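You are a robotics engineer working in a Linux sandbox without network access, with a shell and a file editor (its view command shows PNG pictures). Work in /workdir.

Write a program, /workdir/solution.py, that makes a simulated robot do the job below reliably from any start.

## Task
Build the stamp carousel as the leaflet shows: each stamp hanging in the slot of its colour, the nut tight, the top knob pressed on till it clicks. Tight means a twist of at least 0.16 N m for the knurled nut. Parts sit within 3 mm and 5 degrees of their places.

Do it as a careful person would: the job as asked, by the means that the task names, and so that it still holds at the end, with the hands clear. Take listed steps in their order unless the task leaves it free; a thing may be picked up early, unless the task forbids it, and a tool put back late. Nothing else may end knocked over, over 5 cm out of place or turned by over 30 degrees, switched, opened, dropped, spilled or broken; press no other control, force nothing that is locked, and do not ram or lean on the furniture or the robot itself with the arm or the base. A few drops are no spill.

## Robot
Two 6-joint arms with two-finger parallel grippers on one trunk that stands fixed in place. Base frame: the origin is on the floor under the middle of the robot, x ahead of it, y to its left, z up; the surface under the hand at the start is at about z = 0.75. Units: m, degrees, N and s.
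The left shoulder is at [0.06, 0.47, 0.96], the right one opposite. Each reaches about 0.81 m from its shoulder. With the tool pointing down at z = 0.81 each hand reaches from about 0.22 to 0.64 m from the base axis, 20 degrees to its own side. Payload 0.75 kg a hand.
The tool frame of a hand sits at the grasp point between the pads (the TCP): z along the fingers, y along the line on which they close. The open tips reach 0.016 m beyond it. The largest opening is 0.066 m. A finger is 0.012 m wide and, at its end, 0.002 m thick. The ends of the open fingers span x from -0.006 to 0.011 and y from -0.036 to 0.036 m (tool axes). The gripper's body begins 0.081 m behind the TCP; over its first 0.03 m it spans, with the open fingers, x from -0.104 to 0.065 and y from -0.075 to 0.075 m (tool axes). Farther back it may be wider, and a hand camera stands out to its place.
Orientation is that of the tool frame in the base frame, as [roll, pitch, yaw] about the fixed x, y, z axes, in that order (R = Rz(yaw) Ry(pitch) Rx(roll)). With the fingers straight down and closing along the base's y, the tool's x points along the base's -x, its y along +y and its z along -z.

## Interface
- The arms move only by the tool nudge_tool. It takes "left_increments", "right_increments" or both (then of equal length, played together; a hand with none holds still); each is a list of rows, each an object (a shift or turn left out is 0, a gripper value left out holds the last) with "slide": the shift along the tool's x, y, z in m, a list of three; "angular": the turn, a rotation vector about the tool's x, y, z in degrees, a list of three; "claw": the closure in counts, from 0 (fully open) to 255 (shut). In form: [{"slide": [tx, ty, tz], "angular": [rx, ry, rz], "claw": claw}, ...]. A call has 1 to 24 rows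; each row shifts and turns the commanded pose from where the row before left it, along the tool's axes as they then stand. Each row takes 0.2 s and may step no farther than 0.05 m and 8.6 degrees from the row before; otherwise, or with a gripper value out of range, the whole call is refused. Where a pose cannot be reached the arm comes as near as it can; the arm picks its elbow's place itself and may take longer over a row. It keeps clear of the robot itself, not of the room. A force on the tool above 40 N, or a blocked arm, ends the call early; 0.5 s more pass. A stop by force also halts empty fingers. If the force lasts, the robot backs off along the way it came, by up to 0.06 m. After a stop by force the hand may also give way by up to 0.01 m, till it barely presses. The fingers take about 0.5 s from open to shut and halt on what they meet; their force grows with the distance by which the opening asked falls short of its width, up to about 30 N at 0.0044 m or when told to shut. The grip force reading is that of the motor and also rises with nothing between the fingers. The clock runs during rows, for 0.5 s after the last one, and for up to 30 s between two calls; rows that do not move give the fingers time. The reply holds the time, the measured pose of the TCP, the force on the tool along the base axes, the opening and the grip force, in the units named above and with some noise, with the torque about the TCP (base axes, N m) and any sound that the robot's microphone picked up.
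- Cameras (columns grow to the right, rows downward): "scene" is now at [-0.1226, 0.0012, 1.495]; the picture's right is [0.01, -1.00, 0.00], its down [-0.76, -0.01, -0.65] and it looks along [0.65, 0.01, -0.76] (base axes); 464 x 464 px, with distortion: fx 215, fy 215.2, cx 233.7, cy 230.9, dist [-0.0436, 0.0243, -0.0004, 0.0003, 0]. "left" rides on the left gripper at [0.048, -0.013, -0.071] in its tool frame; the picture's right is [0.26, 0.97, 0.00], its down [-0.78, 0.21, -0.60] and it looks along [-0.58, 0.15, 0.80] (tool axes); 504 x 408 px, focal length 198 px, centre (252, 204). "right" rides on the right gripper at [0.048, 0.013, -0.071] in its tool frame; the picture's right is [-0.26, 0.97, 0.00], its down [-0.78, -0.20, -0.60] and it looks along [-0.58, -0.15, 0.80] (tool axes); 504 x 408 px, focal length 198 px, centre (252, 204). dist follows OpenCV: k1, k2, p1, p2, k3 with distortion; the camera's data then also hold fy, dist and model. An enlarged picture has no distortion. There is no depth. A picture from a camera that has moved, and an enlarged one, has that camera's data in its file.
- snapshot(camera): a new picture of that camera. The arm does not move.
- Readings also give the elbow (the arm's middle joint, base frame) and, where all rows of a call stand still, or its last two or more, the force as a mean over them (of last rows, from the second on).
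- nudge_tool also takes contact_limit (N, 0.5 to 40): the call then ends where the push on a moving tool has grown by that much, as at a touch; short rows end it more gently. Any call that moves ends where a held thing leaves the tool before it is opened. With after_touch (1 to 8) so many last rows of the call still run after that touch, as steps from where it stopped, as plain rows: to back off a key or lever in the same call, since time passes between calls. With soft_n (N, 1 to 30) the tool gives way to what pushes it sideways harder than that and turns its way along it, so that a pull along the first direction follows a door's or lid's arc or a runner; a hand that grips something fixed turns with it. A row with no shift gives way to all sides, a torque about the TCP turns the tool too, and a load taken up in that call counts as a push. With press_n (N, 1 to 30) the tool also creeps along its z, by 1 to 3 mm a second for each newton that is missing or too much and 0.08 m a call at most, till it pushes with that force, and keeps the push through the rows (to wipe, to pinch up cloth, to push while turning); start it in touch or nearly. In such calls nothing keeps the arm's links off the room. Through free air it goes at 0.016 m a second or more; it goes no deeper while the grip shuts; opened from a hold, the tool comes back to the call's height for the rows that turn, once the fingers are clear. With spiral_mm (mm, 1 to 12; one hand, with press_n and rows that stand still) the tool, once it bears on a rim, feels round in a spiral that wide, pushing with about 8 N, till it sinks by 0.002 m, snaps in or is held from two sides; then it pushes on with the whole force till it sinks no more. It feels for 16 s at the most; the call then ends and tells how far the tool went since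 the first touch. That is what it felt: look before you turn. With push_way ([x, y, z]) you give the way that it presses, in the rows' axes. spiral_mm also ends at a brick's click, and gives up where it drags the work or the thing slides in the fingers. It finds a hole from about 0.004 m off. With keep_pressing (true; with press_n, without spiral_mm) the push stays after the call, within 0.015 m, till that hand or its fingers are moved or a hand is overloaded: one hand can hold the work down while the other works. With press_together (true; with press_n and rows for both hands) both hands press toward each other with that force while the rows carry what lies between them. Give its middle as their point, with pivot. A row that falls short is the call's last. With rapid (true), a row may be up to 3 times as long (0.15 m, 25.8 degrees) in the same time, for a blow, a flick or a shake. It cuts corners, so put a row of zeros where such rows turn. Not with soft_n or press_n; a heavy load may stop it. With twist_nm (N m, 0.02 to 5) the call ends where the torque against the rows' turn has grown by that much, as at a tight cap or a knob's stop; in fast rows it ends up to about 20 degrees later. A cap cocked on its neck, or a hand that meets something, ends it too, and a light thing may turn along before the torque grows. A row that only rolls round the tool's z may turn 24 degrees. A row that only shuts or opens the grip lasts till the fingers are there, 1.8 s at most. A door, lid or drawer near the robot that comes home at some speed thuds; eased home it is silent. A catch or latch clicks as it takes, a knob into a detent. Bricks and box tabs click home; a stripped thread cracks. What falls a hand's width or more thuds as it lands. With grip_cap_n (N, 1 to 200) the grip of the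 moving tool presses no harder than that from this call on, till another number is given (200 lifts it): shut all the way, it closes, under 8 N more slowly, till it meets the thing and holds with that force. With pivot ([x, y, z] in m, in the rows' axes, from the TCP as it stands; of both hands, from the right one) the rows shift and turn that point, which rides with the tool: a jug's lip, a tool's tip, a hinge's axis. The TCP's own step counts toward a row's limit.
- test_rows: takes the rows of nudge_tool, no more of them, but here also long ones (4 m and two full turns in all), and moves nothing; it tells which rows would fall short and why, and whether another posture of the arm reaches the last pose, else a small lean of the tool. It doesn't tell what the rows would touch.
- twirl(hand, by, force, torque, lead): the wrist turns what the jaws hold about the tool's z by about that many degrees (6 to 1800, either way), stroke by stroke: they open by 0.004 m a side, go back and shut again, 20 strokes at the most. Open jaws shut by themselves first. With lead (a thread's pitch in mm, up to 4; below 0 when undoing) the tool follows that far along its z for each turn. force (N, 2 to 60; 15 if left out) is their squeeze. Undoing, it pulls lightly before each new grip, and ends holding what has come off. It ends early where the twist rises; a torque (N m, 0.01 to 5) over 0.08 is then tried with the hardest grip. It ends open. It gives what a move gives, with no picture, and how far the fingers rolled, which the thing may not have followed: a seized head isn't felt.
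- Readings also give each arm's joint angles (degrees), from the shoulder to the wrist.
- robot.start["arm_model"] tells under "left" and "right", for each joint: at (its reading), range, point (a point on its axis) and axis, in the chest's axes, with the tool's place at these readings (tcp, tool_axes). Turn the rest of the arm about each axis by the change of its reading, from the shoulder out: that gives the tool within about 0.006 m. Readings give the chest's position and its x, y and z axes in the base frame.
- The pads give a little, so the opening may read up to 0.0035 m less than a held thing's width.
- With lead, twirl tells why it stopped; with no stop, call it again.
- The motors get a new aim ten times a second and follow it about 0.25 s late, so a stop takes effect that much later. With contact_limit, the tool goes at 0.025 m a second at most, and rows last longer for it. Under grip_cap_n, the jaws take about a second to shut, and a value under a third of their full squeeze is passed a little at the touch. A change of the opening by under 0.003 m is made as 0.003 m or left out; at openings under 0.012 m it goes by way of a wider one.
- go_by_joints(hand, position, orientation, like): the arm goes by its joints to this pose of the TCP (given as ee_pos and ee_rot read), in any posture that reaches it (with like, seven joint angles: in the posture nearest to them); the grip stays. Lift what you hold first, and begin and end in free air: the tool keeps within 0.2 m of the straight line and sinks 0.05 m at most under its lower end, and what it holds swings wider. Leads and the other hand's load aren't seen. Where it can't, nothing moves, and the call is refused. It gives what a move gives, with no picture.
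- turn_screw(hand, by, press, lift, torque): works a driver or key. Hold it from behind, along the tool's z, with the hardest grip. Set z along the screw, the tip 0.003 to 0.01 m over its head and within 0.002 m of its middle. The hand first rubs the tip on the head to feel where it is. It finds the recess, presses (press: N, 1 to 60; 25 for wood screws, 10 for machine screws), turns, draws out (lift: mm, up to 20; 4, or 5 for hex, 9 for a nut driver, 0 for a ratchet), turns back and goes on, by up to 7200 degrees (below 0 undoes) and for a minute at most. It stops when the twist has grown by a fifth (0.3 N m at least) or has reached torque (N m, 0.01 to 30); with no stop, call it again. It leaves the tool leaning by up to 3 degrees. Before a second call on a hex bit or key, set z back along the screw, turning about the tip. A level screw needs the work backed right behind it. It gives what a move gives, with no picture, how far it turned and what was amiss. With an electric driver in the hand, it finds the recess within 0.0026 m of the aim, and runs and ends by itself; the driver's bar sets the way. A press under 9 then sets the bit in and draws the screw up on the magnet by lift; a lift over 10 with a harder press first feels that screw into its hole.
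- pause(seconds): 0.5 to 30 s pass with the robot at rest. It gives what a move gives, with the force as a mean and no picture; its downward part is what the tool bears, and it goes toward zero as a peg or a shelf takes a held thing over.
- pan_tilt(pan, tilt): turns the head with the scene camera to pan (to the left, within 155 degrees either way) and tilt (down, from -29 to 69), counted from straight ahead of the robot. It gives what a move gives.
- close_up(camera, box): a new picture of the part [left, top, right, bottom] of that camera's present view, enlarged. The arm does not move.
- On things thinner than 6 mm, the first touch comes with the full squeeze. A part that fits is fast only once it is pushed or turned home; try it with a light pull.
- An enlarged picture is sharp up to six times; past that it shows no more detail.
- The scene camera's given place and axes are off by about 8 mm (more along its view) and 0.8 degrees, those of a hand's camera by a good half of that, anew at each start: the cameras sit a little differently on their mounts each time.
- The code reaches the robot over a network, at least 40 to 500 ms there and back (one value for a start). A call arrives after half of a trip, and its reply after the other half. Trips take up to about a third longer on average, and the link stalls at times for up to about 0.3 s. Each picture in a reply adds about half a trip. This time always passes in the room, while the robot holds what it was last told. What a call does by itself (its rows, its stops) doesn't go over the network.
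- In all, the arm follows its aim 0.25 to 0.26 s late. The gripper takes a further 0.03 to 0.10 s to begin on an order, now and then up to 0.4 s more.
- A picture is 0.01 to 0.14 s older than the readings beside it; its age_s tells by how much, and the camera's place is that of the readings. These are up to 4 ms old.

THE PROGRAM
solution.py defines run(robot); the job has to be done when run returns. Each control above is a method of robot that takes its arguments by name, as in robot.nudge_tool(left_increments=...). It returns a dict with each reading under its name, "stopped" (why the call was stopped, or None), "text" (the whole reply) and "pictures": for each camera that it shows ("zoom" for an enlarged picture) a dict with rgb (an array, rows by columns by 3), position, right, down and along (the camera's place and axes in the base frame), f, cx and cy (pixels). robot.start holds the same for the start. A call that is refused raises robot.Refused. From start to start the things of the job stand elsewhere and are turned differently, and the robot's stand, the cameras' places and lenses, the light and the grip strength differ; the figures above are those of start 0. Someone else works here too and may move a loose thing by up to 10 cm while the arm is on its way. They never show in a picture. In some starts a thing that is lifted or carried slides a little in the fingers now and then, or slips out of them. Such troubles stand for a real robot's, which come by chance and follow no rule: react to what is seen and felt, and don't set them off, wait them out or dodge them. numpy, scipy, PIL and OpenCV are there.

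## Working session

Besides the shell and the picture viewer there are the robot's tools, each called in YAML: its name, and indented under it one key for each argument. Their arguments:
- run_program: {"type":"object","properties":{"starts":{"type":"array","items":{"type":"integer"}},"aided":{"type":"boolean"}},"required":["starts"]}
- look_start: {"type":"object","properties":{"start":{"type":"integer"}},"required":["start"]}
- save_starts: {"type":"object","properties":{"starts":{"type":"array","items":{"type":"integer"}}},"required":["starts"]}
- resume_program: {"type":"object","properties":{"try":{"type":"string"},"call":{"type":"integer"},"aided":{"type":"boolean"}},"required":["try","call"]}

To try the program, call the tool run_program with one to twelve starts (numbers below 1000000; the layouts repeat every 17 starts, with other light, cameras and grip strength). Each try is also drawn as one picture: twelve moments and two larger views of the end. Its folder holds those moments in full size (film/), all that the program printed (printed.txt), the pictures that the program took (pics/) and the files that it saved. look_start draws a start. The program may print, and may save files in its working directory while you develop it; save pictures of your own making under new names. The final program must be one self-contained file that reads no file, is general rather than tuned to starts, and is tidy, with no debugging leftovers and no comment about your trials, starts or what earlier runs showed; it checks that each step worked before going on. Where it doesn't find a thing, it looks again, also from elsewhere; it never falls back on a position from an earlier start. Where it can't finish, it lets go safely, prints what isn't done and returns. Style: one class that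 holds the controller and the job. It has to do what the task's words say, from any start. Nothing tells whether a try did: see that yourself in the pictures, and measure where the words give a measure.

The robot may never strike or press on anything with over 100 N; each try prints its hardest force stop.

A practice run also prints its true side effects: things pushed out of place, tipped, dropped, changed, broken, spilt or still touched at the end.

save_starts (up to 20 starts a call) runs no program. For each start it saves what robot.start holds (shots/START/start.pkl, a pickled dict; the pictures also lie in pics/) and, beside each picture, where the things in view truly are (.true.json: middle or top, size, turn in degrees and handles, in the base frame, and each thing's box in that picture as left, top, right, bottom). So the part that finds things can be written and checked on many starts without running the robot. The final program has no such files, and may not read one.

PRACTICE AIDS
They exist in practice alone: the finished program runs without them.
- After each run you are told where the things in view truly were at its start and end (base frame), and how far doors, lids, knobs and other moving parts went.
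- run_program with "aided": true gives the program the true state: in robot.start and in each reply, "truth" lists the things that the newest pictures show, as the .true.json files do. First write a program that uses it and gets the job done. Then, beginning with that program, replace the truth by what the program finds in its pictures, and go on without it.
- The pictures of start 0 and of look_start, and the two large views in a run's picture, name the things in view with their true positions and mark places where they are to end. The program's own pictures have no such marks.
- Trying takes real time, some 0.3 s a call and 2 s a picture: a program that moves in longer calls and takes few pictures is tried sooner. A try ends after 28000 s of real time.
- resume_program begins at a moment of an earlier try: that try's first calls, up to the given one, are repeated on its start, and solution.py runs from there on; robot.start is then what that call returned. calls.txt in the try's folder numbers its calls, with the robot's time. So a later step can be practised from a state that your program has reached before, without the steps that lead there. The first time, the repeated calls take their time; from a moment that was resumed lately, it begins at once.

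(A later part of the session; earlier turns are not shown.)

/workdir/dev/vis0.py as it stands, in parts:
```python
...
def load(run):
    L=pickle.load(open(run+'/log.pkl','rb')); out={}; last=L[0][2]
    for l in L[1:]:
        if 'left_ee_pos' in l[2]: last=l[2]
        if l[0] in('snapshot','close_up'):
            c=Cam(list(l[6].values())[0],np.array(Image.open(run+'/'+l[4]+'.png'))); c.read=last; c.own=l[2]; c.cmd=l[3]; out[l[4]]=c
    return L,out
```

```bash
cd /workdir; ls -la . dev runs shots/0; cat dev/lib0.py; cat dev/kin.py; cat dev/vis0.py
```

```text
.:
total 32
drwxr-xr-x  7 agent agent 4096 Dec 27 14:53 .
drwxr-xr-x 22 root  root  4096 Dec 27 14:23 ..
drwxr-xr-x  2 agent agent 4096 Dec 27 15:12 dev
drwxr-xr-x  2 agent agent 4096 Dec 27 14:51 pics
drwxr-xr-x 13 agent agent 4096 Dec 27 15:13 runs
drwxr-xr-x 19 agent agent 4096 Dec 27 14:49 shots
-rw-r--r--  1 agent agent 2770 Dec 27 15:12 solution.py
drwxr-xr-x  3 agent agent 4096 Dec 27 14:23 start0

dev:
total 540
drwxr-xr-x 2 agent agent   4096 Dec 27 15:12 .
drwxr-xr-x 7 agent agent   4096 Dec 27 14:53 ..
-rw-r--r-- 1 agent agent    539 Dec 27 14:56 an1.py
-rw-r--r-- 1 agent agent   2026 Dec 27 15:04 an2.py
-rw-r--r-- 1 agent agent   2271 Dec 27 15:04 an3.py
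-rw-r--r-- 1 agent agent   1197 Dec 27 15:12 an4.py
-rw-r--r-- 1 agent agent    450 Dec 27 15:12 an5.py
-rw-r--r-- 1 agent agent 181746 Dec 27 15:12 fric.pkl
-rw-r--r-- 1 agent agent   2199 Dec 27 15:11 kin.py
-rw-r--r-- 1 agent agent   2145 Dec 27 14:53 lib0.py
-rw-r--r-- 1 agent agent    541 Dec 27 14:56 mont.py
-rw-r--r-- 1 agent agent   1426 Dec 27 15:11 plot.py
-rw-r--r-- 1 agent agent 314458 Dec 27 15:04 poses.pkl
-rw-r--r-- 1 agent agent   1142 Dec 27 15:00 topdown.py
-rw-r--r-- 1 agent agent   1316 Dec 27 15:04 vis0.py

runs:
total 52
drwxr-xr-x 13 agent agent 4096 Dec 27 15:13 .
drwxr-xr-x  7 agent agent 4096 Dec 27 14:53 ..
drwxr-xr-x  4 agent agent 4096 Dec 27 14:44 001_start0
drwxr-xr-x  4 agent agent 4096 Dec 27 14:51 003_start0
drwxr-xr-x  4 agent agent 4096 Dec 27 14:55 004_start0
drwxr-xr-x  4 agent agent 4096 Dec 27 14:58 005_start0
drwxr-xr-x  4 agent agent 4096 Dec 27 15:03 006_start1
drwxr-xr-x  4 agent agent 4096 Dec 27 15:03 006_start12
drwxr-xr-x  4 agent agent 4096 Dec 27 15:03 006_start3
drwxr-xr-x  4 agent agent 4096 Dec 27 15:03 006_start4
drwxr-xr-x  4 agent agent 4096 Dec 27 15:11 007_start14
drwxr-xr-x  4 agent agent 4096 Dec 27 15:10 007_start7
drwxr-xr-x  4 agent agent 4096 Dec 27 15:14 008_start0

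shots/0:
total 1856
drwxr-xr-x  3 agent agent    4096 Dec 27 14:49 .
drwxr-xr-x 19 agent agent    4096 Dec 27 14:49 ..
drwxr-xr-x  2 agent agent    4096 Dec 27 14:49 pics
-rw-r--r--  1 agent agent 1884466 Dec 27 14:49 start.pkl
import numpy as np, pickle, time
from PIL import Image
from scipy.spatial.transform import Rotation as Rot
def rpy(a): return Rot.from_euler('xyz',a,degrees=True).as_matrix()
class Dev:
    def __init__(s, robot):
        s.robot=robot; s.last=robot.start; s.log=[]
        s.cmd={h:(np.array(robot.start[h+'_ee_pos']),rpy(robot.start[h+'_ee_rot'])) for h in('left','right')}
        s.log.append(('start',{},{k:v for k,v in robot.start.items() if k not in('pictures',)},None))
    def call(s,name,tag=None,**kw):
        t=time.time()
        r=getattr(s.robot,name)(**kw)
        if 'left_ee_pos' in r: s.last=r
        s.log.append((name,kw,{k:v for k,v in r.items() if k!='pictures'},{h:(p.copy(),R.copy()) for h,(p,R) in s.cmd.items()},tag,time.time()-t,{c:{k:v for k,v in p.items() if k!='rgb'} for c,p in r.get('pictures',{}).items()}))
        return r
    def pose(s,h): return np.array(s.last[h+'_ee_pos']),rpy(s.last[h+'_ee_rot'])
    def goto(s,h,p,R=None,claw=None,step=0.04,still=0,tag=None,**kw):
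        p0,R0=s.cmd[h]; p=np.array(p,float); R=R0 if R is None else R
        rv=Rot.from_matrix(R0.T@R).as_rotvec()
        n=max(1,int(np.ceil(max(np.linalg.norm(p-p0)/step,np.degrees(np.linalg.norm(rv))/8))))
        rows=[];Rc=R0
        for i in range(n):
            row={'slide':(Rc.T@(p-p0)/n).tolist(),'angular':np.degrees(rv/n).tolist()}
            if claw is not None: row['claw']=claw
            rows.append(row); Rc=Rc@Rot.from_rotvec(rv/n).as_matrix()
        rows+=[{'slide':[0,0,0]}]*still
        s.cmd[h]=(p,R)
        for i in range(0,len(rows),24):
            r=s.call('nudge_tool',tag=tag,**{h+'_increments':rows[i:i+24]},**kw)
            if r['stopped']: print('STOP',r['stopped']); break
        return r
    def snap(s,name,cam,box=None):
        r=s.call('close_up',tag=name,camera=cam,box=box) if box else s.call('snapshot',tag=name,camera=cam)
        p=r['pictures']['zoom' if box else cam]
        Image.fromarray(p['rgb']).save(name+'.png')
        return p
    def save(s): pickle.dump(s.log,open('log.pkl','wb'))
def down(yaw=0,tilt=0):
    return rpy([0,0,yaw])@rpy([0,-tilt,0])@rpy([180,0,180])
import numpy as np
from scipy.spatial.transform import Rotation as Rot
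def rpy(a): return Rot.from_euler('xyz',a,degrees=True).as_matrix()
def rv2m(v): return Rot.from_rotvec(v).as_matrix()
class Kin:
    def __init__(s,m,chest):
        k=[0,1,3,4,5,6]
        s.q0=np.radians(np.array(m['at'])[k]); s.pt=np.array(m['point'])[k]+chest
        s.ax=np.array(m['axis'])[k]; s.ax/=np.linalg.norm(s.ax,axis=1)[:,None]
        s.p=np.array(m['tcp'])+chest
        u,_,vt=np.linalg.svd(np.array(m['tool_axes']).T); s.R=u@vt
        s.rng=np.radians(np.array(m['range'])[k])
    def fk(s,q,jac=False):
        R=np.eye(3);t=np.zeros(3);A=[];P=[]
        for j in range(6):
            A.append(R@s.ax[j]);P.append(R@s.pt[j]+t)
            Rj=rv2m(s.ax[j]*(q[j]-s.q0[j]))
            t=t+R@(s.pt[j]-Rj@s.pt[j]); R=R@Rj
        p=R@s.p+t; Rt=R@s.R
        if not jac: return p,Rt
        A=np.array(A);P=np.array(P)
        return p,Rt,np.vstack([np.cross(A,p-P).T,A.T])
    def ik(s,p,R,q):
        q=np.array(q,float)
        for i in range(30):
            pp,RR,J=s.fk(q,True)
            e=np.r_[p-pp,Rot.from_matrix(R@RR.T).as_rotvec()]
            if np.abs(e).max()<1e-7: break
            d=np.linalg.solve(J.T@J+1e-7*np.eye(6),J.T@e); q+=d*min(1,0.4/np.abs(d).max())
        return q
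def jq(r,h): return np.radians(np.array(r[h+'_joint angles'])[[0,1,3,4,5,6]])
def chain(K,q):
    Rr=np.eye(3);t=np.zeros(3);P=[];A=[]
    for j in range(6):
        A.append(Rr@K.ax[j]);P.append(Rr@K.pt[j]+t); Rj=rv2m(K.ax[j]*(q[j]-K.q0[j])); t=t+Rr@(K.pt[j]-Rj@K.pt[j]); Rr=Rr@Rj
    return np.array(P),np.array(A)
def grav(K,q):
    p,R,J=K.fk(q,True); P,A=chain(K,q)
    ms=[(1,0.8,0.3*P[1]+0.7*P[2]),(2,0.75,0.5*P[2]+0.5*P[4]),(4,0.85,P[4]+R[:,2]*0.08)]
    return np.array([sum(m*9.81*np.cross(c-P[j],[0,0,-1])@A[j] for k,m,c in ms if k>=j or (k==2 and j==3) or (k==4 and j==5)) for j in range(6)])
def qest(K,r,h):
    q=jq(r,h); p,R,J=K.fk(q,True)
    e=np.r_[np.array(r[h+'_ee_pos'])-p,Rot.from_matrix(rpy(r[h+'_ee_rot'])@R.T).as_rotvec()]
    W=np.r_[[1/1e-4]*3,[1/np.radians(.04)]*3]
    return q+np.linalg.lstsq(np.vstack([J*W[:,None],np.eye(6)/np.radians(.05)]),np.r_[e*W,np.zeros(6)],rcond=None)[0]
import numpy as np, cv2, pickle
from PIL import Image
from scipy.spatial.transform import Rotation as Rot
class Cam:
    def __init__(s,p,rgb=None):
        s.rgb=p.get('rgb',rgb); s.t=np.array(p['position'],float)
        u,_,vt=np.linalg.svd(np.array([p['right'],p['down'],p['along']],float).T); s.R=u@vt
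        s.f=p['f']; s.c=np.array([p['cx'],p['cy']])
    def proj(s,X):
        d=(np.asarray(X)-s.t)@s.R
        return s.c+s.f*d[...,:2]/np.maximum(d[...,2:],1e-4)
    def ray(s,uv):
        uv=np.asarray(uv,float); return np.concatenate([(uv-s.c)/s.f,np.ones(uv.shape[:-1]+(1,))],-1)@s.R.T
    def onz(s,uv,z):
        r=s.ray(uv); return s.t+r*((z-s.t[2])/r[...,2:])
    def top(s,z,x0,x1,y0,y1,res):
        xs=np.arange(x0,x1,res); ys=np.arange(y0,y1,res)
        X=np.stack(list(np.meshgrid(xs,ys,indexing='ij'))+[np.full((len(xs),len(ys)),z)],-1)
        uv=s.proj(X).astype(np.float32)
        return cv2.remap(s.rgb,uv[...,0],uv[...,1],cv2.INTER_LINEAR),xs,ys
def load(run):
    L=pickle.load(open(run+'/log.pkl','rb')); out={}; last=L[0][2]
    for l in L[1:]:
        if 'left_ee_pos' in l[2]: last=l[2]
        if l[0] in('snapshot','close_up'):
            c=Cam(list(l[6].values())[0],np.array(Image.open(run+'/'+l[4]+'.png'))); c.read=last; c.own=l[2]; c.cmd=l[3]; out[l[4]]=c
    return L,out
```

```bash
cd /workdir; cat dev/mont.py dev/plot.py; ls runs/005_start0 runs/005_start0/pics | head -100; cat shots/0/pics/*scene*.true.json | head -c 5000
```

```text
import sys
from PIL import Image, ImageDraw
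out=sys.argv[1]; cols=int(sys.argv[2]); sc=float(sys.argv[3]); fs=sys.argv[4:]
ims=[Image.open(f).convert('RGB') for f in fs]
ims=[i.resize((int(i.width*sc),int(i.height*sc)),Image.LANCZOS) for i in ims]
w=max(i.width for i in ims); h=max(i.height for i in ims)
m=Image.new('RGB',(w*cols,h*((len(ims)+cols-1)//cols)))
for k,(i,f) in enumerate(zip(ims,fs)):
    m.paste(i,(w*(k%cols),h*(k//cols))); ImageDraw.Draw(m).text((w*(k%cols)+3,h*(k//cols)+3),f.split('/')[-1],fill=(255,255,0))
m.save(out)
import numpy as np, cv2
from PIL import Image
COL=[(200,0,0),(0,140,0),(0,0,220),(200,120,0),(150,0,170),(0,150,150),(0,0,0)]
def panel(series,title='',W=390,H=280,xl=None,yl=None,line=False):
    im=np.full((H,W,3),255,np.uint8)
    X=np.concatenate([s[0] for s in series]);Y=np.concatenate([s[1] for s in series])
    xl=xl or (X.min()-1e-9,X.max()+1e-9); yl=yl or (Y.min()-1e-9,Y.max()+1e-9)
    fx=lambda x:int(35+(x-xl[0])/(xl[1]-xl[0])*(W-45)); fy=lambda y:int(H-20-(y-yl[0])/(yl[1]-yl[0])*(H-35))
    for lim,isx in((xl,1),(yl,0)):
        st=10**np.floor(np.log10((lim[1]-lim[0])/3)); st*=5 if (lim[1]-lim[0])/st>20 else 2 if (lim[1]-lim[0])/st>9 else 1
        for v in np.arange(np.ceil(lim[0]/st),lim[1]/st+1e-9)*st:
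            if isx: cv2.line(im,(fx(v),15),(fx(v),H-20),(220,220,220)); cv2.putText(im,'%.3g'%v,(fx(v)-10,H-6),0,.33,(0,0,0))
            else: cv2.line(im,(35,fy(v)),(W-10,fy(v)),(220,220,220)); cv2.putText(im,'%.3g'%v,(0,fy(v)+3),0,.33,(0,0,0))
    for k,s in enumerate(series):
        pts=[(fx(x),fy(y)) for x,y in zip(*s)]
        for p in pts: cv2.circle(im,p,1 if line else 2,COL[k%7],-1)
        if line: cv2.polylines(im,[np.array(pts)],False,COL[k%7])
    cv2.putText(im,title,(40,11),0,.4,(0,0,0)); return im
def save(ps,cols,f='pics/a.png'):
    while len(ps)%cols: ps.append(ps[0]*0+255)
    Image.fromarray(np.vstack([np.hstack(ps[i:i+cols]) for i in range(0,len(ps),cols)])).save(f)
runs/005_start0:
calls.txt
d0.png
d1.png
d1z.png
d2.png
d2z.png
d3.png
d3z.png
film
film.png
g0.png
g0z.png
g1.png
g1z.png
log.pkl
p0.png
p0z.png
p1.png
p1z.png
pics
printed.txt
s0.png
s0z.png
s1.png
s1z.png
s2.png
s2z.png
s3.png
s3y.png
s3z.png
solution.py

runs/005_start0/pics:
000_left.json
000_left.png
000_right.json
000_right.png
000_scene.json
000_scene.png
003_left.json
003_left.png
004_zoom.json
004_zoom.png
007_left.json
007_left.png
008_zoom.json
008_zoom.png
012_left.json
012_left.png
015_left.json
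015_left.png
016_zoom.json
016_zoom.png
018_left.json
018_left.png
019_zoom.json
019_zoom.png
023_left.json
023_left.png
024_zoom.json
024_zoom.png
029_right.json
029_right.png
030_zoom.json
030_zoom.png
033_right.json
033_right.png
034_zoom.json
034_zoom.png
038_right.json
038_right.png
039_zoom.json
039_zoom.png
042_right.json
042_right.png
043_zoom.json
043_zoom.png
045_zoom.json
045_zoom.png
048_right.json
048_right.png
049_zoom.json
049_zoom.png
052_right.json
052_right.png
053_zoom.json
053_zoom.png
{"time_s": 0.0, "things": [{"name": "carousel foot", "centre": [0.494, -0.01, 0.839], "size": [0.122, 0.122, 0.178], "yaw": -68.0, "tilt": 0, "foot_top_z": [0.75, 0.928], "box": [225, 220, 252, 247]}, {"name": "short sleeve", "centre": [0.375, -0.424, 0.773], "size": [0.018, 0.018, 0.037], "yaw": 49.0, "tilt": 0, "foot_top_z": [0.755, 0.792], "box": [337, 252, 346, 261]}, {"name": "large slotted disc", "centre": [0.472, 0.395, 0.764], "size": [0.149, 0.152, 0.019], "yaw": -88.0, "tilt": 0, "foot_top_z": [0.755, 0.774], "box": [128, 225, 164, 252]}, {"name": "knob stamp", "centre": [0.428, -0.317, 0.781], "size": [0.028, 0.028, 0.052], "yaw": -70.0, "tilt": 0, "foot_top_z": [0.755, 0.807], "box": [307, 239, 317, 251]}, {"name": "knob stamp", "centre": [0.381, -0.13, 0.781], "size": [0.028, 0.028, 0.052], "yaw": -174.0, "tilt": 0, "foot_top_z": [0.755, 0.807], "box": [264, 248, 272, 260]}, {"name": "knob stamp", "centre": [0.513, -0.257, 0.781], "size": [0.028, 0.028, 0.052], "yaw": -16.0, "tilt": 0, "foot_top_z": [0.755, 0.807], "box": [290, 223, 298, 235]}, {"name": "knob stamp", "centre": [0.458, -0.412, 0.781], "size": [0.028, 0.028, 0.052], "yaw": 74.0, "tilt": 0, "foot_top_z": [0.755, 0.807], "box": [328, 233, 338, 245]}, {"name": "knob stamp", "centre": [0.397, -0.264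, 0.781], "size": [0.028, 0.028, 0.052], "yaw": -150.0, "tilt": 0, "foot_top_z": [0.755, 0.807], "box": [297, 245, 306, 257]}, {"name": "knob stamp", "centre": [0.525, -0.138, 0.781], "size": [0.028, 0.028, 0.052], "yaw": 23.0, "tilt": 0, "foot_top_z": [0.755, 0.807], "box": [264, 221, 270, 233]}, {"name": "long sleeve", "centre": [0.469, -0.362, 0.78], "size": [0.018, 0.018, 0.051], "yaw": 140.0, "tilt": 0, "foot_top_z": [0.755, 0.806], "box": [317, 232, 325, 242]}, {"name": "small slotted disc", "centre": [0.454, 0.24, 0.764], "size": [0.119, 0.121, 0.019], "yaw": -2.0, "tilt": 0, "foot_top_z": [0.755, 0.774], "box": [167, 231, 195, 253]}, {"name": "knob stamp", "centre": [0.334, -0.207, 0.776], "size": [0.028, 0.028, 0.052], "yaw": -102.0, "tilt": 0, "foot_top_z": [0.75, 0.802], "box": [284, 258, 293, 271]}, {"name": "knob stamp", "centre": [0.513, -0.201, 0.781], "size": [0.028, 0.028, 0.052], "yaw": -53.0, "tilt": 0, "foot_top_z": [0.755, 0.807], "box": [278, 223, 285, 235]}, {"name": "knob stamp", "centre": [0.455, -0.145, 0.781], "size": [0.028, 0.028, 0.052], "yaw": -16.0, "tilt": 0, "foot_top_z": [0.755, 0.807], "box": [266, 233, 274, 245]}, {"name": "knob stamp", "centre": [0.579, -0.322, 0.776], "size": [0.028, 0.028, 0.052], "yaw": 66.0, "tilt": 0, "foot_top_z": [0.75, 0.802], "box": [302, 213, 308, 224]}, {"name": "knob stamp", "centre": [0.482, -0.306, 0.781], "size": [0.028, 0.028, 0.052], "yaw": 147.0, "tilt": 0, "foot_top_z": [0.755, 0.807], "box": [302, 229, 311, 241]}]}
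```

View /workdir/start0/pics/000_scene.png

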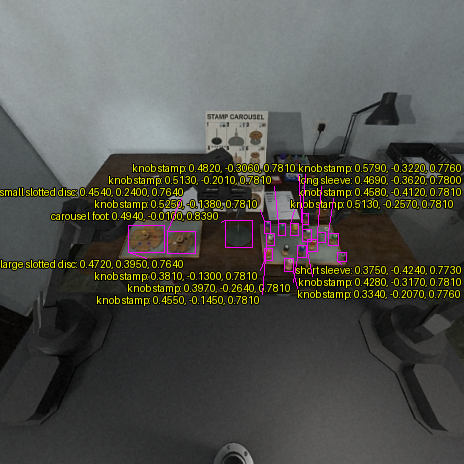

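```bash
cd /workdir; python3 dev/mont.py pics/m.png 3 1 runs/005_start0/{g0,g1z,d1,d1z,d2z,d3z,s0,s0z,s1z,s2z,s3z,p1z}.png; ls runs/006_start1 | head -80; nproc; free -m
```

```text
calls.txt
film
film.png
left16.png
left17.png
left18.png
left19.png
left20.png
left21.png
left22.png
left23.png
left24.png
left25.png
left26.png
left27.png
left28.png
left29.png
left30.png
left31.png
log.pkl
pics
printed.txt
right00.png
right01.png
right02.png
right03.png
right04.png
right05.png
right06.png
right07.png
right08.png
right09.png
right10.png
right11.png
right12.png
right13.png
right14.png
right15.png
scene.png
solution.py
sz_a.png
sz_b.png
sz_d.png
sz_f.png
sz_l.png
2
               total        used        free      shared  buff/cache   available
Mem:            3984         256        3809          13          80        3727
Swap:              0           0           0
```

View /workdir/pics/m.png

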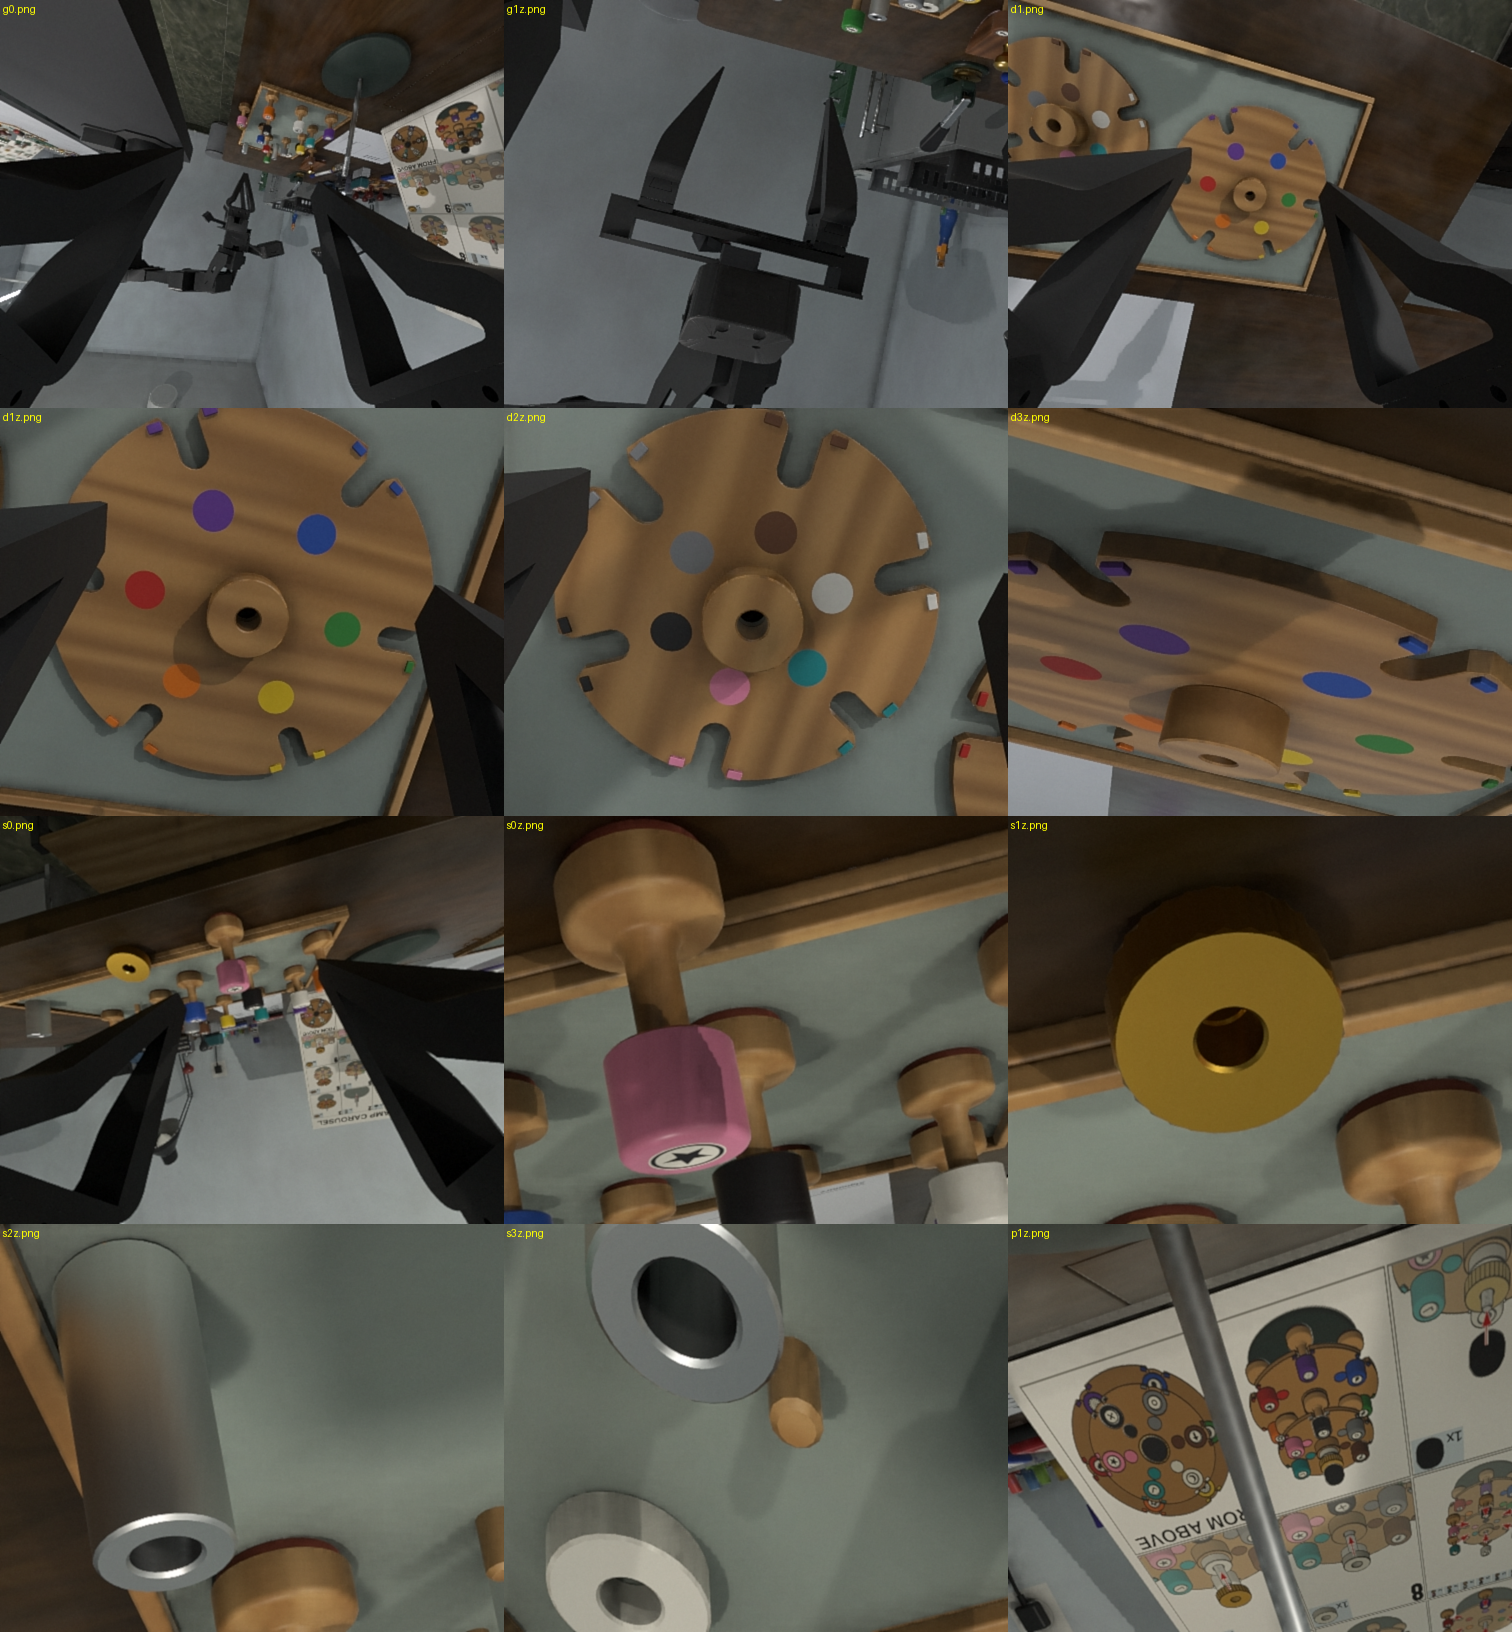

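```bash
cd /workdir; cat dev/topdown.py; python3 - <<'E'
import pickle,json,glob,numpy as np
s=pickle.load(open('shots/0/start.pkl','rb'))
print(s.keys())
for h in('left','right'):
    m=s['arm_model'][h]; print(h,{k:m[k] for k in m})
for i in range(17):
    t=json.load(open(glob.glob(f'shots/{i}/pics/*scene*.true.json')[0]))['things']
    f=[x for x in t if x['name']=='carousel foot'][0]['centre']
    L=np.array([.06,.47]);R=np.array([.06,-.47])
    ds=[x['centre'][:2] for x in t if 'disc' in x['name']]
    ps=np.array([x['centre'][:2] for x in t if 'disc' not in x['name'] and 'foot' not in x['name']])
    dR=np.linalg.norm(ps-R,axis=1)
    print(i,f[:2],'L %.3f R %.3f'%(np.linalg.norm(f[:2]-L),np.linalg.norm(f[:2]-R)),'discs L',np.round(np.linalg.norm(ds-L,axis=1),2),'parts R %.2f..%.2f'%(dR.min(),dR.max()),'min to foot %.3f'%np.linalg.norm(ps-f[:2],axis=1).min())
E
```

```text
import pickle,json,numpy as np,cv2
from PIL import Image
def proj(p,X):
    d=X-p['position']; z=d@p['along']; x=d@p['right']/z; y=d@p['down']/z
    if 'dist' in p:
        k1,k2,p1,p2,k3=p['dist']; r2=x*x+y*y; k=1+k1*r2+k2*r2*r2
        x,y=x*k+2*p1*x*y+p2*(r2+2*x*x), y*k+p1*(r2+2*y*y)+2*p2*x*y
    return np.stack([p['cx']+p['f']*x,p['cy']+p.get('fy',p['f'])*y],-1)
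S=400
ims=[]
for s in range(17):
    st=pickle.load(open(f'shots/{s}/start.pkl','rb')); p=st['pictures']['scene']
    xs=0.8-np.arange(int(0.65*S))/S; ys=0.72-np.arange(int(1.3*S))/S
    X=np.stack(list(np.meshgrid(xs,ys,indexing='ij'))+[np.full((len(xs),len(ys)),0.75)],-1)
    uv=proj(p,X).astype(np.float32)
    im=cv2.remap(p['rgb'],uv[...,0],uv[...,1],cv2.INTER_CUBIC)
    im=(255*(im/255.)**0.6).astype(np.uint8).copy()
    for y in (0.47,-0.47):
        for r,c in ((0.56,(0,255,0)),(0.70,(255,0,0))):
            cv2.circle(im,(int((0.72-y)*S),int((0.8-0.06)*S)),int(r*S),c,1)
    cv2.putText(im,str(s),(5,20),0,0.7,(255,255,0),2)
    ims.append(im)
ims.append(ims[0]*0)
Image.fromarray(np.vstack([np.hstack(ims[i:i+3]) for i in range(0,18,3)])).save('pics/a.png')
dict_keys(['stopped', 'text', 'clock', 'left_ee_pos', 'left_ee_rot', 'left_ft_force', 'left_torque', 'left_width', 'left_finger_force', 'left_joint angles', 'left_elbow', 'right_ee_pos', 'right_ee_rot', 'right_ft_force', 'right_torque', 'right_width', 'right_finger_force', 'right_joint angles', 'right_elbow', 'chest position', 'chest axes', 'head pan, tilt', 'pictures', 'arm_model'])
left {'at': [55.98, 37.43, 0.0, 42.36, 0.06, 101.2, 55.84], 'range': [[-175.0, 175.0], [-104.0, 70.0], [0.0, 0.0], [2.0, 178.0], [-175.0, 175.0], [-105.0, 126.0], [-175.0, 175.0]], 'point': [[0.06, 0.47, -0.0481], [0.06, 0.47, 0.0], [0.06, 0.47, 0.0], [0.1885, 0.2797, 0.202], [0.2986, 0.1165, 0.2375], [0.3537, 0.035, 0.2552], [0.3526, 0.0364, 0.1505]], 'axis': [[0.0, 0.0, -1.0], [0.8288, 0.5595, 0.0], [0.0, 0.0, 0.0], [0.8288, 0.5595, 0.0], [-0.5507, 0.8157, -0.1773], [0.8289, 0.5594, -0.001], [0.0105, -0.0137, 0.9999]], 'slides': [False, False, False, False, False, False, False], 'tcp': [0.3517, 0.0377, 0.0555], 'tool_axes': [[-1.0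, 0.0017, 0.0097], [0.0018, 0.9999, 0.0137], [-0.0097, 0.0137, -0.9999]]}
right {'at': [33.57, 0.99, 0.0, 101.1, 0.14, 78.52, 33.47], 'range': [[-175.0, 175.0], [-104.0, 70.0], [0.0, 0.0], [2.0, 178.0], [-175.0, 175.0], [-105.0, 126.0], [-175.0, 175.0]], 'point': [[0.06, -0.47, -0.048], [0.06, -0.47, 0.0], [0.06, -0.47, 0.0], [0.1139, -0.4342, 0.2989], [0.2769, -0.3261, 0.2571], [0.3583, -0.272, 0.2361], [0.3573, -0.2724, 0.1314]], 'axis': [[0.0, 0.0, 1.0], [-0.553, 0.8332, 0.0], [0.0, 0.0, 0.0], [-0.553, 0.8332, 0.0], [0.8147, 0.5408, -0.2093], [-0.5526, 0.8335, 0.0024], [-0.0101, -0.0039, -0.9999]], 'slides': [False, False, False, False, False, False, False], 'tcp': [0.3564, -0.2728, 0.0364], 'tool_axes': [[-1.0, -0.0006, 0.0093], [-0.0006, 1.0, -0.0039], [-0.0093, -0.0039, -0.9999]]}
0 [0.494, -0.01] L 0.647 R 0.632 discs L [0.42 0.46] parts R 0.32..0.57 min to foot 0.132
1 [0.471, 0.059] L 0.581 R 0.670 discs L [0.41 0.46] parts R 0.35..0.57 min to foot 0.149
2 [0.48, 0.023] L 0.613 R 0.648 discs L [0.35 0.43] parts R 0.33..0.52 min to foot 0.140
3 [0.545, 0.128] L 0.593 R 0.770 discs L [0.37 0.41] parts R 0.39..0.65 min to foot 0.144
4 [0.495, 0.117] L 0.560 R 0.731 discs L [0.44 0.45] parts R 0.40..0.66 min to foot 0.110
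5 [0.479, 0.04] L 0.600 R 0.660 discs L [0.37 0.4 ] parts R 0.35..0.53 min to foot 0.150
6 [0.506, 0.06] L 0.606 R 0.693 discs L [0.44 0.42] parts R 0.38..0.66 min to foot 0.130
7 [0.453, 0.202] L 0.476 R 0.778 discs L [0.4  0.39] parts R 0.37..0.66 min to foot 0.147
8 [0.461, 0.156] L 0.509 R 0.743 discs L [0.34 0.39] parts R 0.42..0.69 min to foot 0.113
9 [0.504, 0.086] L 0.587 R 0.712 discs L [0.38 0.42] parts R 0.41..0.63 min to foot 0.128
10 [0.449, 0.148] L 0.505 R 0.730 discs L [0.37 0.39] parts R 0.46..0.66 min to foot 0.121
11 [0.392, 0.121] L 0.482 R 0.678 discs L [0.37 0.36] parts R 0.22..0.55 min to foot 0.158
12 [0.565, 0.177] L 0.584 R 0.821 discs L [0.5  0.51] parts R 0.40..0.74 min to foot 0.120
13 [0.46, -0.018] L 0.631 R 0.604 discs L [0.41 0.5 ] parts R 0.32..0.55 min to foot 0.138
14 [0.539, 0.21] L 0.545 R 0.832 discs L [0.43 0.42] parts R 0.36..0.72 min to foot 0.157
15 [0.514, 0.117] L 0.575 R 0.742 discs L [0.4  0.42] parts R 0.40..0.62 min to foot 0.154
16 [0.418, 0.103] L 0.513 R 0.676 discs L [0.33 0.38] parts R 0.33..0.55 min to foot 0.148
```

```bash
cd /workdir; cat dev/an2.py dev/an3.py; sed -n '/^def run/,$p' runs/006_start1/solution.py; python3 dev/mont.py pics/m.png 3 1 runs/006_start1/{right00,right05,left16}.png runs/006_start3/{right00,right07,left20}.png runs/006_start12/{right02,right09}.png runs/006_start4/right01.png
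```

```text
import sys; sys.path.insert(0,'dev')
from vis0 import *; from kin import *
from scipy.optimize import least_squares
np.set_printoptions(suppress=True,precision=1,linewidth=200)
res=0.0005
r=np.hypot(*np.mgrid[-20:21,-20:21])*res*1000
tm=np.where(r<6.5,1.,-1.); tm[r>9.5]=0; tm[r<3.5]=0
tm[tm>0]/=(tm>0).sum(); tm[tm<0]/=(tm<0).sum()
def find(c,X,rad):
    im,xs,ys=c.top(X[2],X[0]-rad-.0105,X[0]+rad+.0105,X[1]-rad-.0105,X[1]+rad+.0105,res)
    w=im.min(2).astype(np.float32)
    s=cv2.matchTemplate(w,tm.astype(np.float32),cv2.TM_CCORR)
    i,j=np.unravel_index(s.argmax(),s.shape)
    if (im[i:i+41,j:j+41].max(2)==0).mean()>0.05 or i in(0,s.shape[0]-1) or j in (0,s.shape[1]-1): return None
    di=(s[i-1,j]-s[i+1,j])/(2*(s[i-1,j]+s[i+1,j]-2*s[i,j])); dj=(s[i,j-1]-s[i,j+1])/(2*(s[i,j-1]+s[i,j+1]-2*s[i,j]))
    return c.proj([xs[i+20]+di*res,ys[j+20]+dj*res,X[2]]),s[i,j]
out={}
for s in (1,3,4,12):
    L,C=load(f'runs/006_start{s}')
    T={tuple(t['centre']) for l in L for t in l[2].get('truth',[]) if 'stamp' in t['name']}
    P=np.array(list(T))+[0,0,0.026]
    for k in [k for k in C if k.startswith('right')]:
        c=C[k]; t0,R0=c.t.copy(),c.R.copy()
        for rad in (0.024,0.010,0.004,0.003):
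            ob=[(X,f[0]) for X in P if (X-c.t)@c.R[:,2]>0.02 for f in [find(c,X,rad)] if f and f[1]>18]
            if len(ob)<4: break
            X=np.array([o[0] for o in ob]);U=np.array([o[1] for o in ob])
            def fn(x):
                c.t=t0+x[:3]*1e-3; c.R=rv2m(np.radians(x[3:]))@R0
                return np.r_[(c.proj(X)-U).ravel(),x[:3]/20,x[3:]/10]
            so=least_squares(fn,np.zeros(6),loss='soft_l1' if rad>.02 else 'cauchy',f_scale=0.7); e=fn(so.x)[:-6].reshape(-1,2)
        else:
            e=np.hypot(*e.T)
            print(s,k,(e<1.2).sum(),len(e),round(np.median(e),2),so.x, R0.T@so.x[3:], c.read['right_joint angles'])
            if (e<1.2).sum()>=5: out[s,k]=(t0,R0,c.t.copy(),c.R.copy(),c.read,X[e<1.2],U[e<1.2],c.f,c.cmd,L[0][2])
pickle.dump(out,open('dev/poses.pkl','wb'))
import sys; sys.path.insert(0,'dev')
from vis0 import *; from kin import *
from scipy.optimize import least_squares
np.set_printoptions(suppress=True,precision=2,linewidth=220)
D=pickle.load(open('dev/poses.pkl','rb'))
def grav(K,q):
    p,R,J=K.fk(q,True)
    # link points
    Rr=np.eye(3);t=np.zeros(3);P=[];A=[]
    for j in range(6):
        A.append(Rr@K.ax[j]);P.append(Rr@K.pt[j]+t); Rj=rv2m(K.ax[j]*(q[j]-K.q0[j])); t=t+Rr@(K.pt[j]-Rj@K.pt[j]); Rr=Rr@Rj
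    ms=[(1,0.8,0.3*P[1]+0.7*P[2]),(2,0.75,0.5*P[2]+0.5*P[4]),(4,0.85,P[4]+R[:,2]*0.08)]
    return np.array([sum(m*9.81*np.cross(c-P[j],[0,0,-1])@A[j] for k,m,c in ms if k>=j or (k==2 and j==3) or (k==4 and j==5)) for j in range(6)])
for model in ('off','off+mount','off+mount+base','off+mount+flex','off+mount+base+flex'):
  print(model)
  for s in (1,3,4,12):
    V=[v for k,v in D.items() if k[0]==s]; st=V[0][9]; K=Kin(st['arm_model']['right'],np.array(st['chest position']))
    Q=[K.ik(np.array(v[4]['right_ee_pos']),rpy(v[4]['right_ee_rot']),jq(v[4],'right')) for v in V]
    G=[grav(K,q) for q in Q]
    M=[]
    for v in V:
        p,R=np.array(v[4]['right_ee_pos']),rpy(v[4]['right_ee_rot']); M.append(np.r_[R.T@(v[0]-p),Rot.from_matrix(R.T@v[1]).as_rotvec()])
    M=np.array(M); m=M.mean(0)
    if model=='off': print('mount',m[:3]*1e3,M.std(0)*1e3)
    sig=np.r_[[3]*6,[4 if 'mount' in model else 1e-3]*3,[.6 if 'mount' in model else 1e-3]*3,[8 if 'base' in model else 1e-3]*3,[1 if 'base' in model else 1e-3]*3,[1 if 'flex' in model else 1e-4]*6]
    def fn(x,full=False):
        x=x*sig; out=[]
        for v,q,g in zip(V,Q,G):
            p,R=K.fk(q+np.radians(x[:6]+x[18:]*g))
            t=p+R@(m[:3]+x[6:9]*1e-3); Rc=R@rv2m(np.radians(x[9:12]))@rv2m(m[3:])
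            B=rv2m(np.radians(x[15:18])); t=B@(t-K.pt[1])+K.pt[1]+x[12:15]*1e-3; Rc=B@Rc
            out.append(np.r_[(t-v[2])*1e3,Rot.from_matrix(Rc@v[3].T).as_rotvec(degrees=True)])
        out=np.array(out)
        if full: return out
        return np.r_[(out/[1,1,1,.3,.3,.3]).ravel(),x/sig]
    so=least_squares(fn,np.zeros(24),loss='soft_l1'); e=fn(so.x,True); x=so.x*sig
    print(s,'rms',e.std(0),'off',x[:6],'mnt',x[6:12],'base',x[12:18],'flex',x[18:])
    if model=='off+mount+base+flex' and s in (4,): print(np.c_[e,G])
def run(robot):
    d=Dev(robot)
    print(time.time())
    T=robot.start['truth']
    st=np.array([t['centre'] for t in T if t['name']=='knob stamp']); c=st.mean(0)
    foot=np.array([t['centre'] for t in T if t['name']=='carousel foot'][0])
    ld=np.array([t['centre'] for t in T if 'large' in t['name']][0]); sd=np.array([t['centre'] for t in T if 'small' in t['name']][0])
    d.goto('left',[0.25,0.5,1.05],down()); d.goto('right',[0.22,-0.55,1.05],down())
    p=d.snap('scene','scene')
    def pr(X):
        e=np.array(X)-p['position']
        return np.array([p['cx']+p['f']*e@p['right']/(e@p['along']),p['cy']+p['f']*e@p['down']/(e@p['along'])])
    for n,X in (('sz_a',c+[0,0.1,0]),('sz_b',c-[0,0.1,0]),('sz_f',foot),('sz_d',(ld+sd)/2),('sz_l',foot+[0.25,0,0.05])):
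        u=pr(X); d.snap(n,'scene',[int(u[0]-42),int(u[1]-42),int(u[0]+42),int(u[1]+42)])
    k=0
    rng=np.random.default_rng(1)
    for h,cen,sh in (('right',c,np.array([0.06,-0.47])),('left',(ld+sd)/2,np.array([0.06,0.47]))):
        az0=np.degrees(np.arctan2(*(cen[:2]-sh)[::-1]))
        for tilt,daz,dist,off in [(0,0,.2,0),(0,0,.13,0),(20,0,.15,0),(40,0,.16,0),(40,25,.16,0),(40,-25,.16,0),(20,-40,.15,0),(20,40,.15,0),(0,70,.15,0),(0,-70,.15,0),(-20,0,.15,0),(0,0,.13,0),(20,0,.15,0.08),(35,0,.15,0.08),(35,0,.15,-0.05),(20,0,.15,0)]:
            R=down(az0+daz,tilt)
            el=np.radians(max(90-(tilt+15),42)); a=np.radians(az0+daz)
            cam=cen+[0,0,0.025]+dist*np.array([-np.cos(el)*np.cos(a),-np.cos(el)*np.sin(a),np.sin(el)])+off*np.array([np.cos(a),np.sin(a),0])
            P=cam-R@[0.048,0,-0.071]; P[2]=max(P[2],0.86 if h=='right' else 0.83)
            d.goto(h,P,R); d.snap('%s%02d'%(h,k),h); k+=1
        d.goto(h,[0.25,sh[1],1.05],down())
    print(time.time())
    d.save()
```

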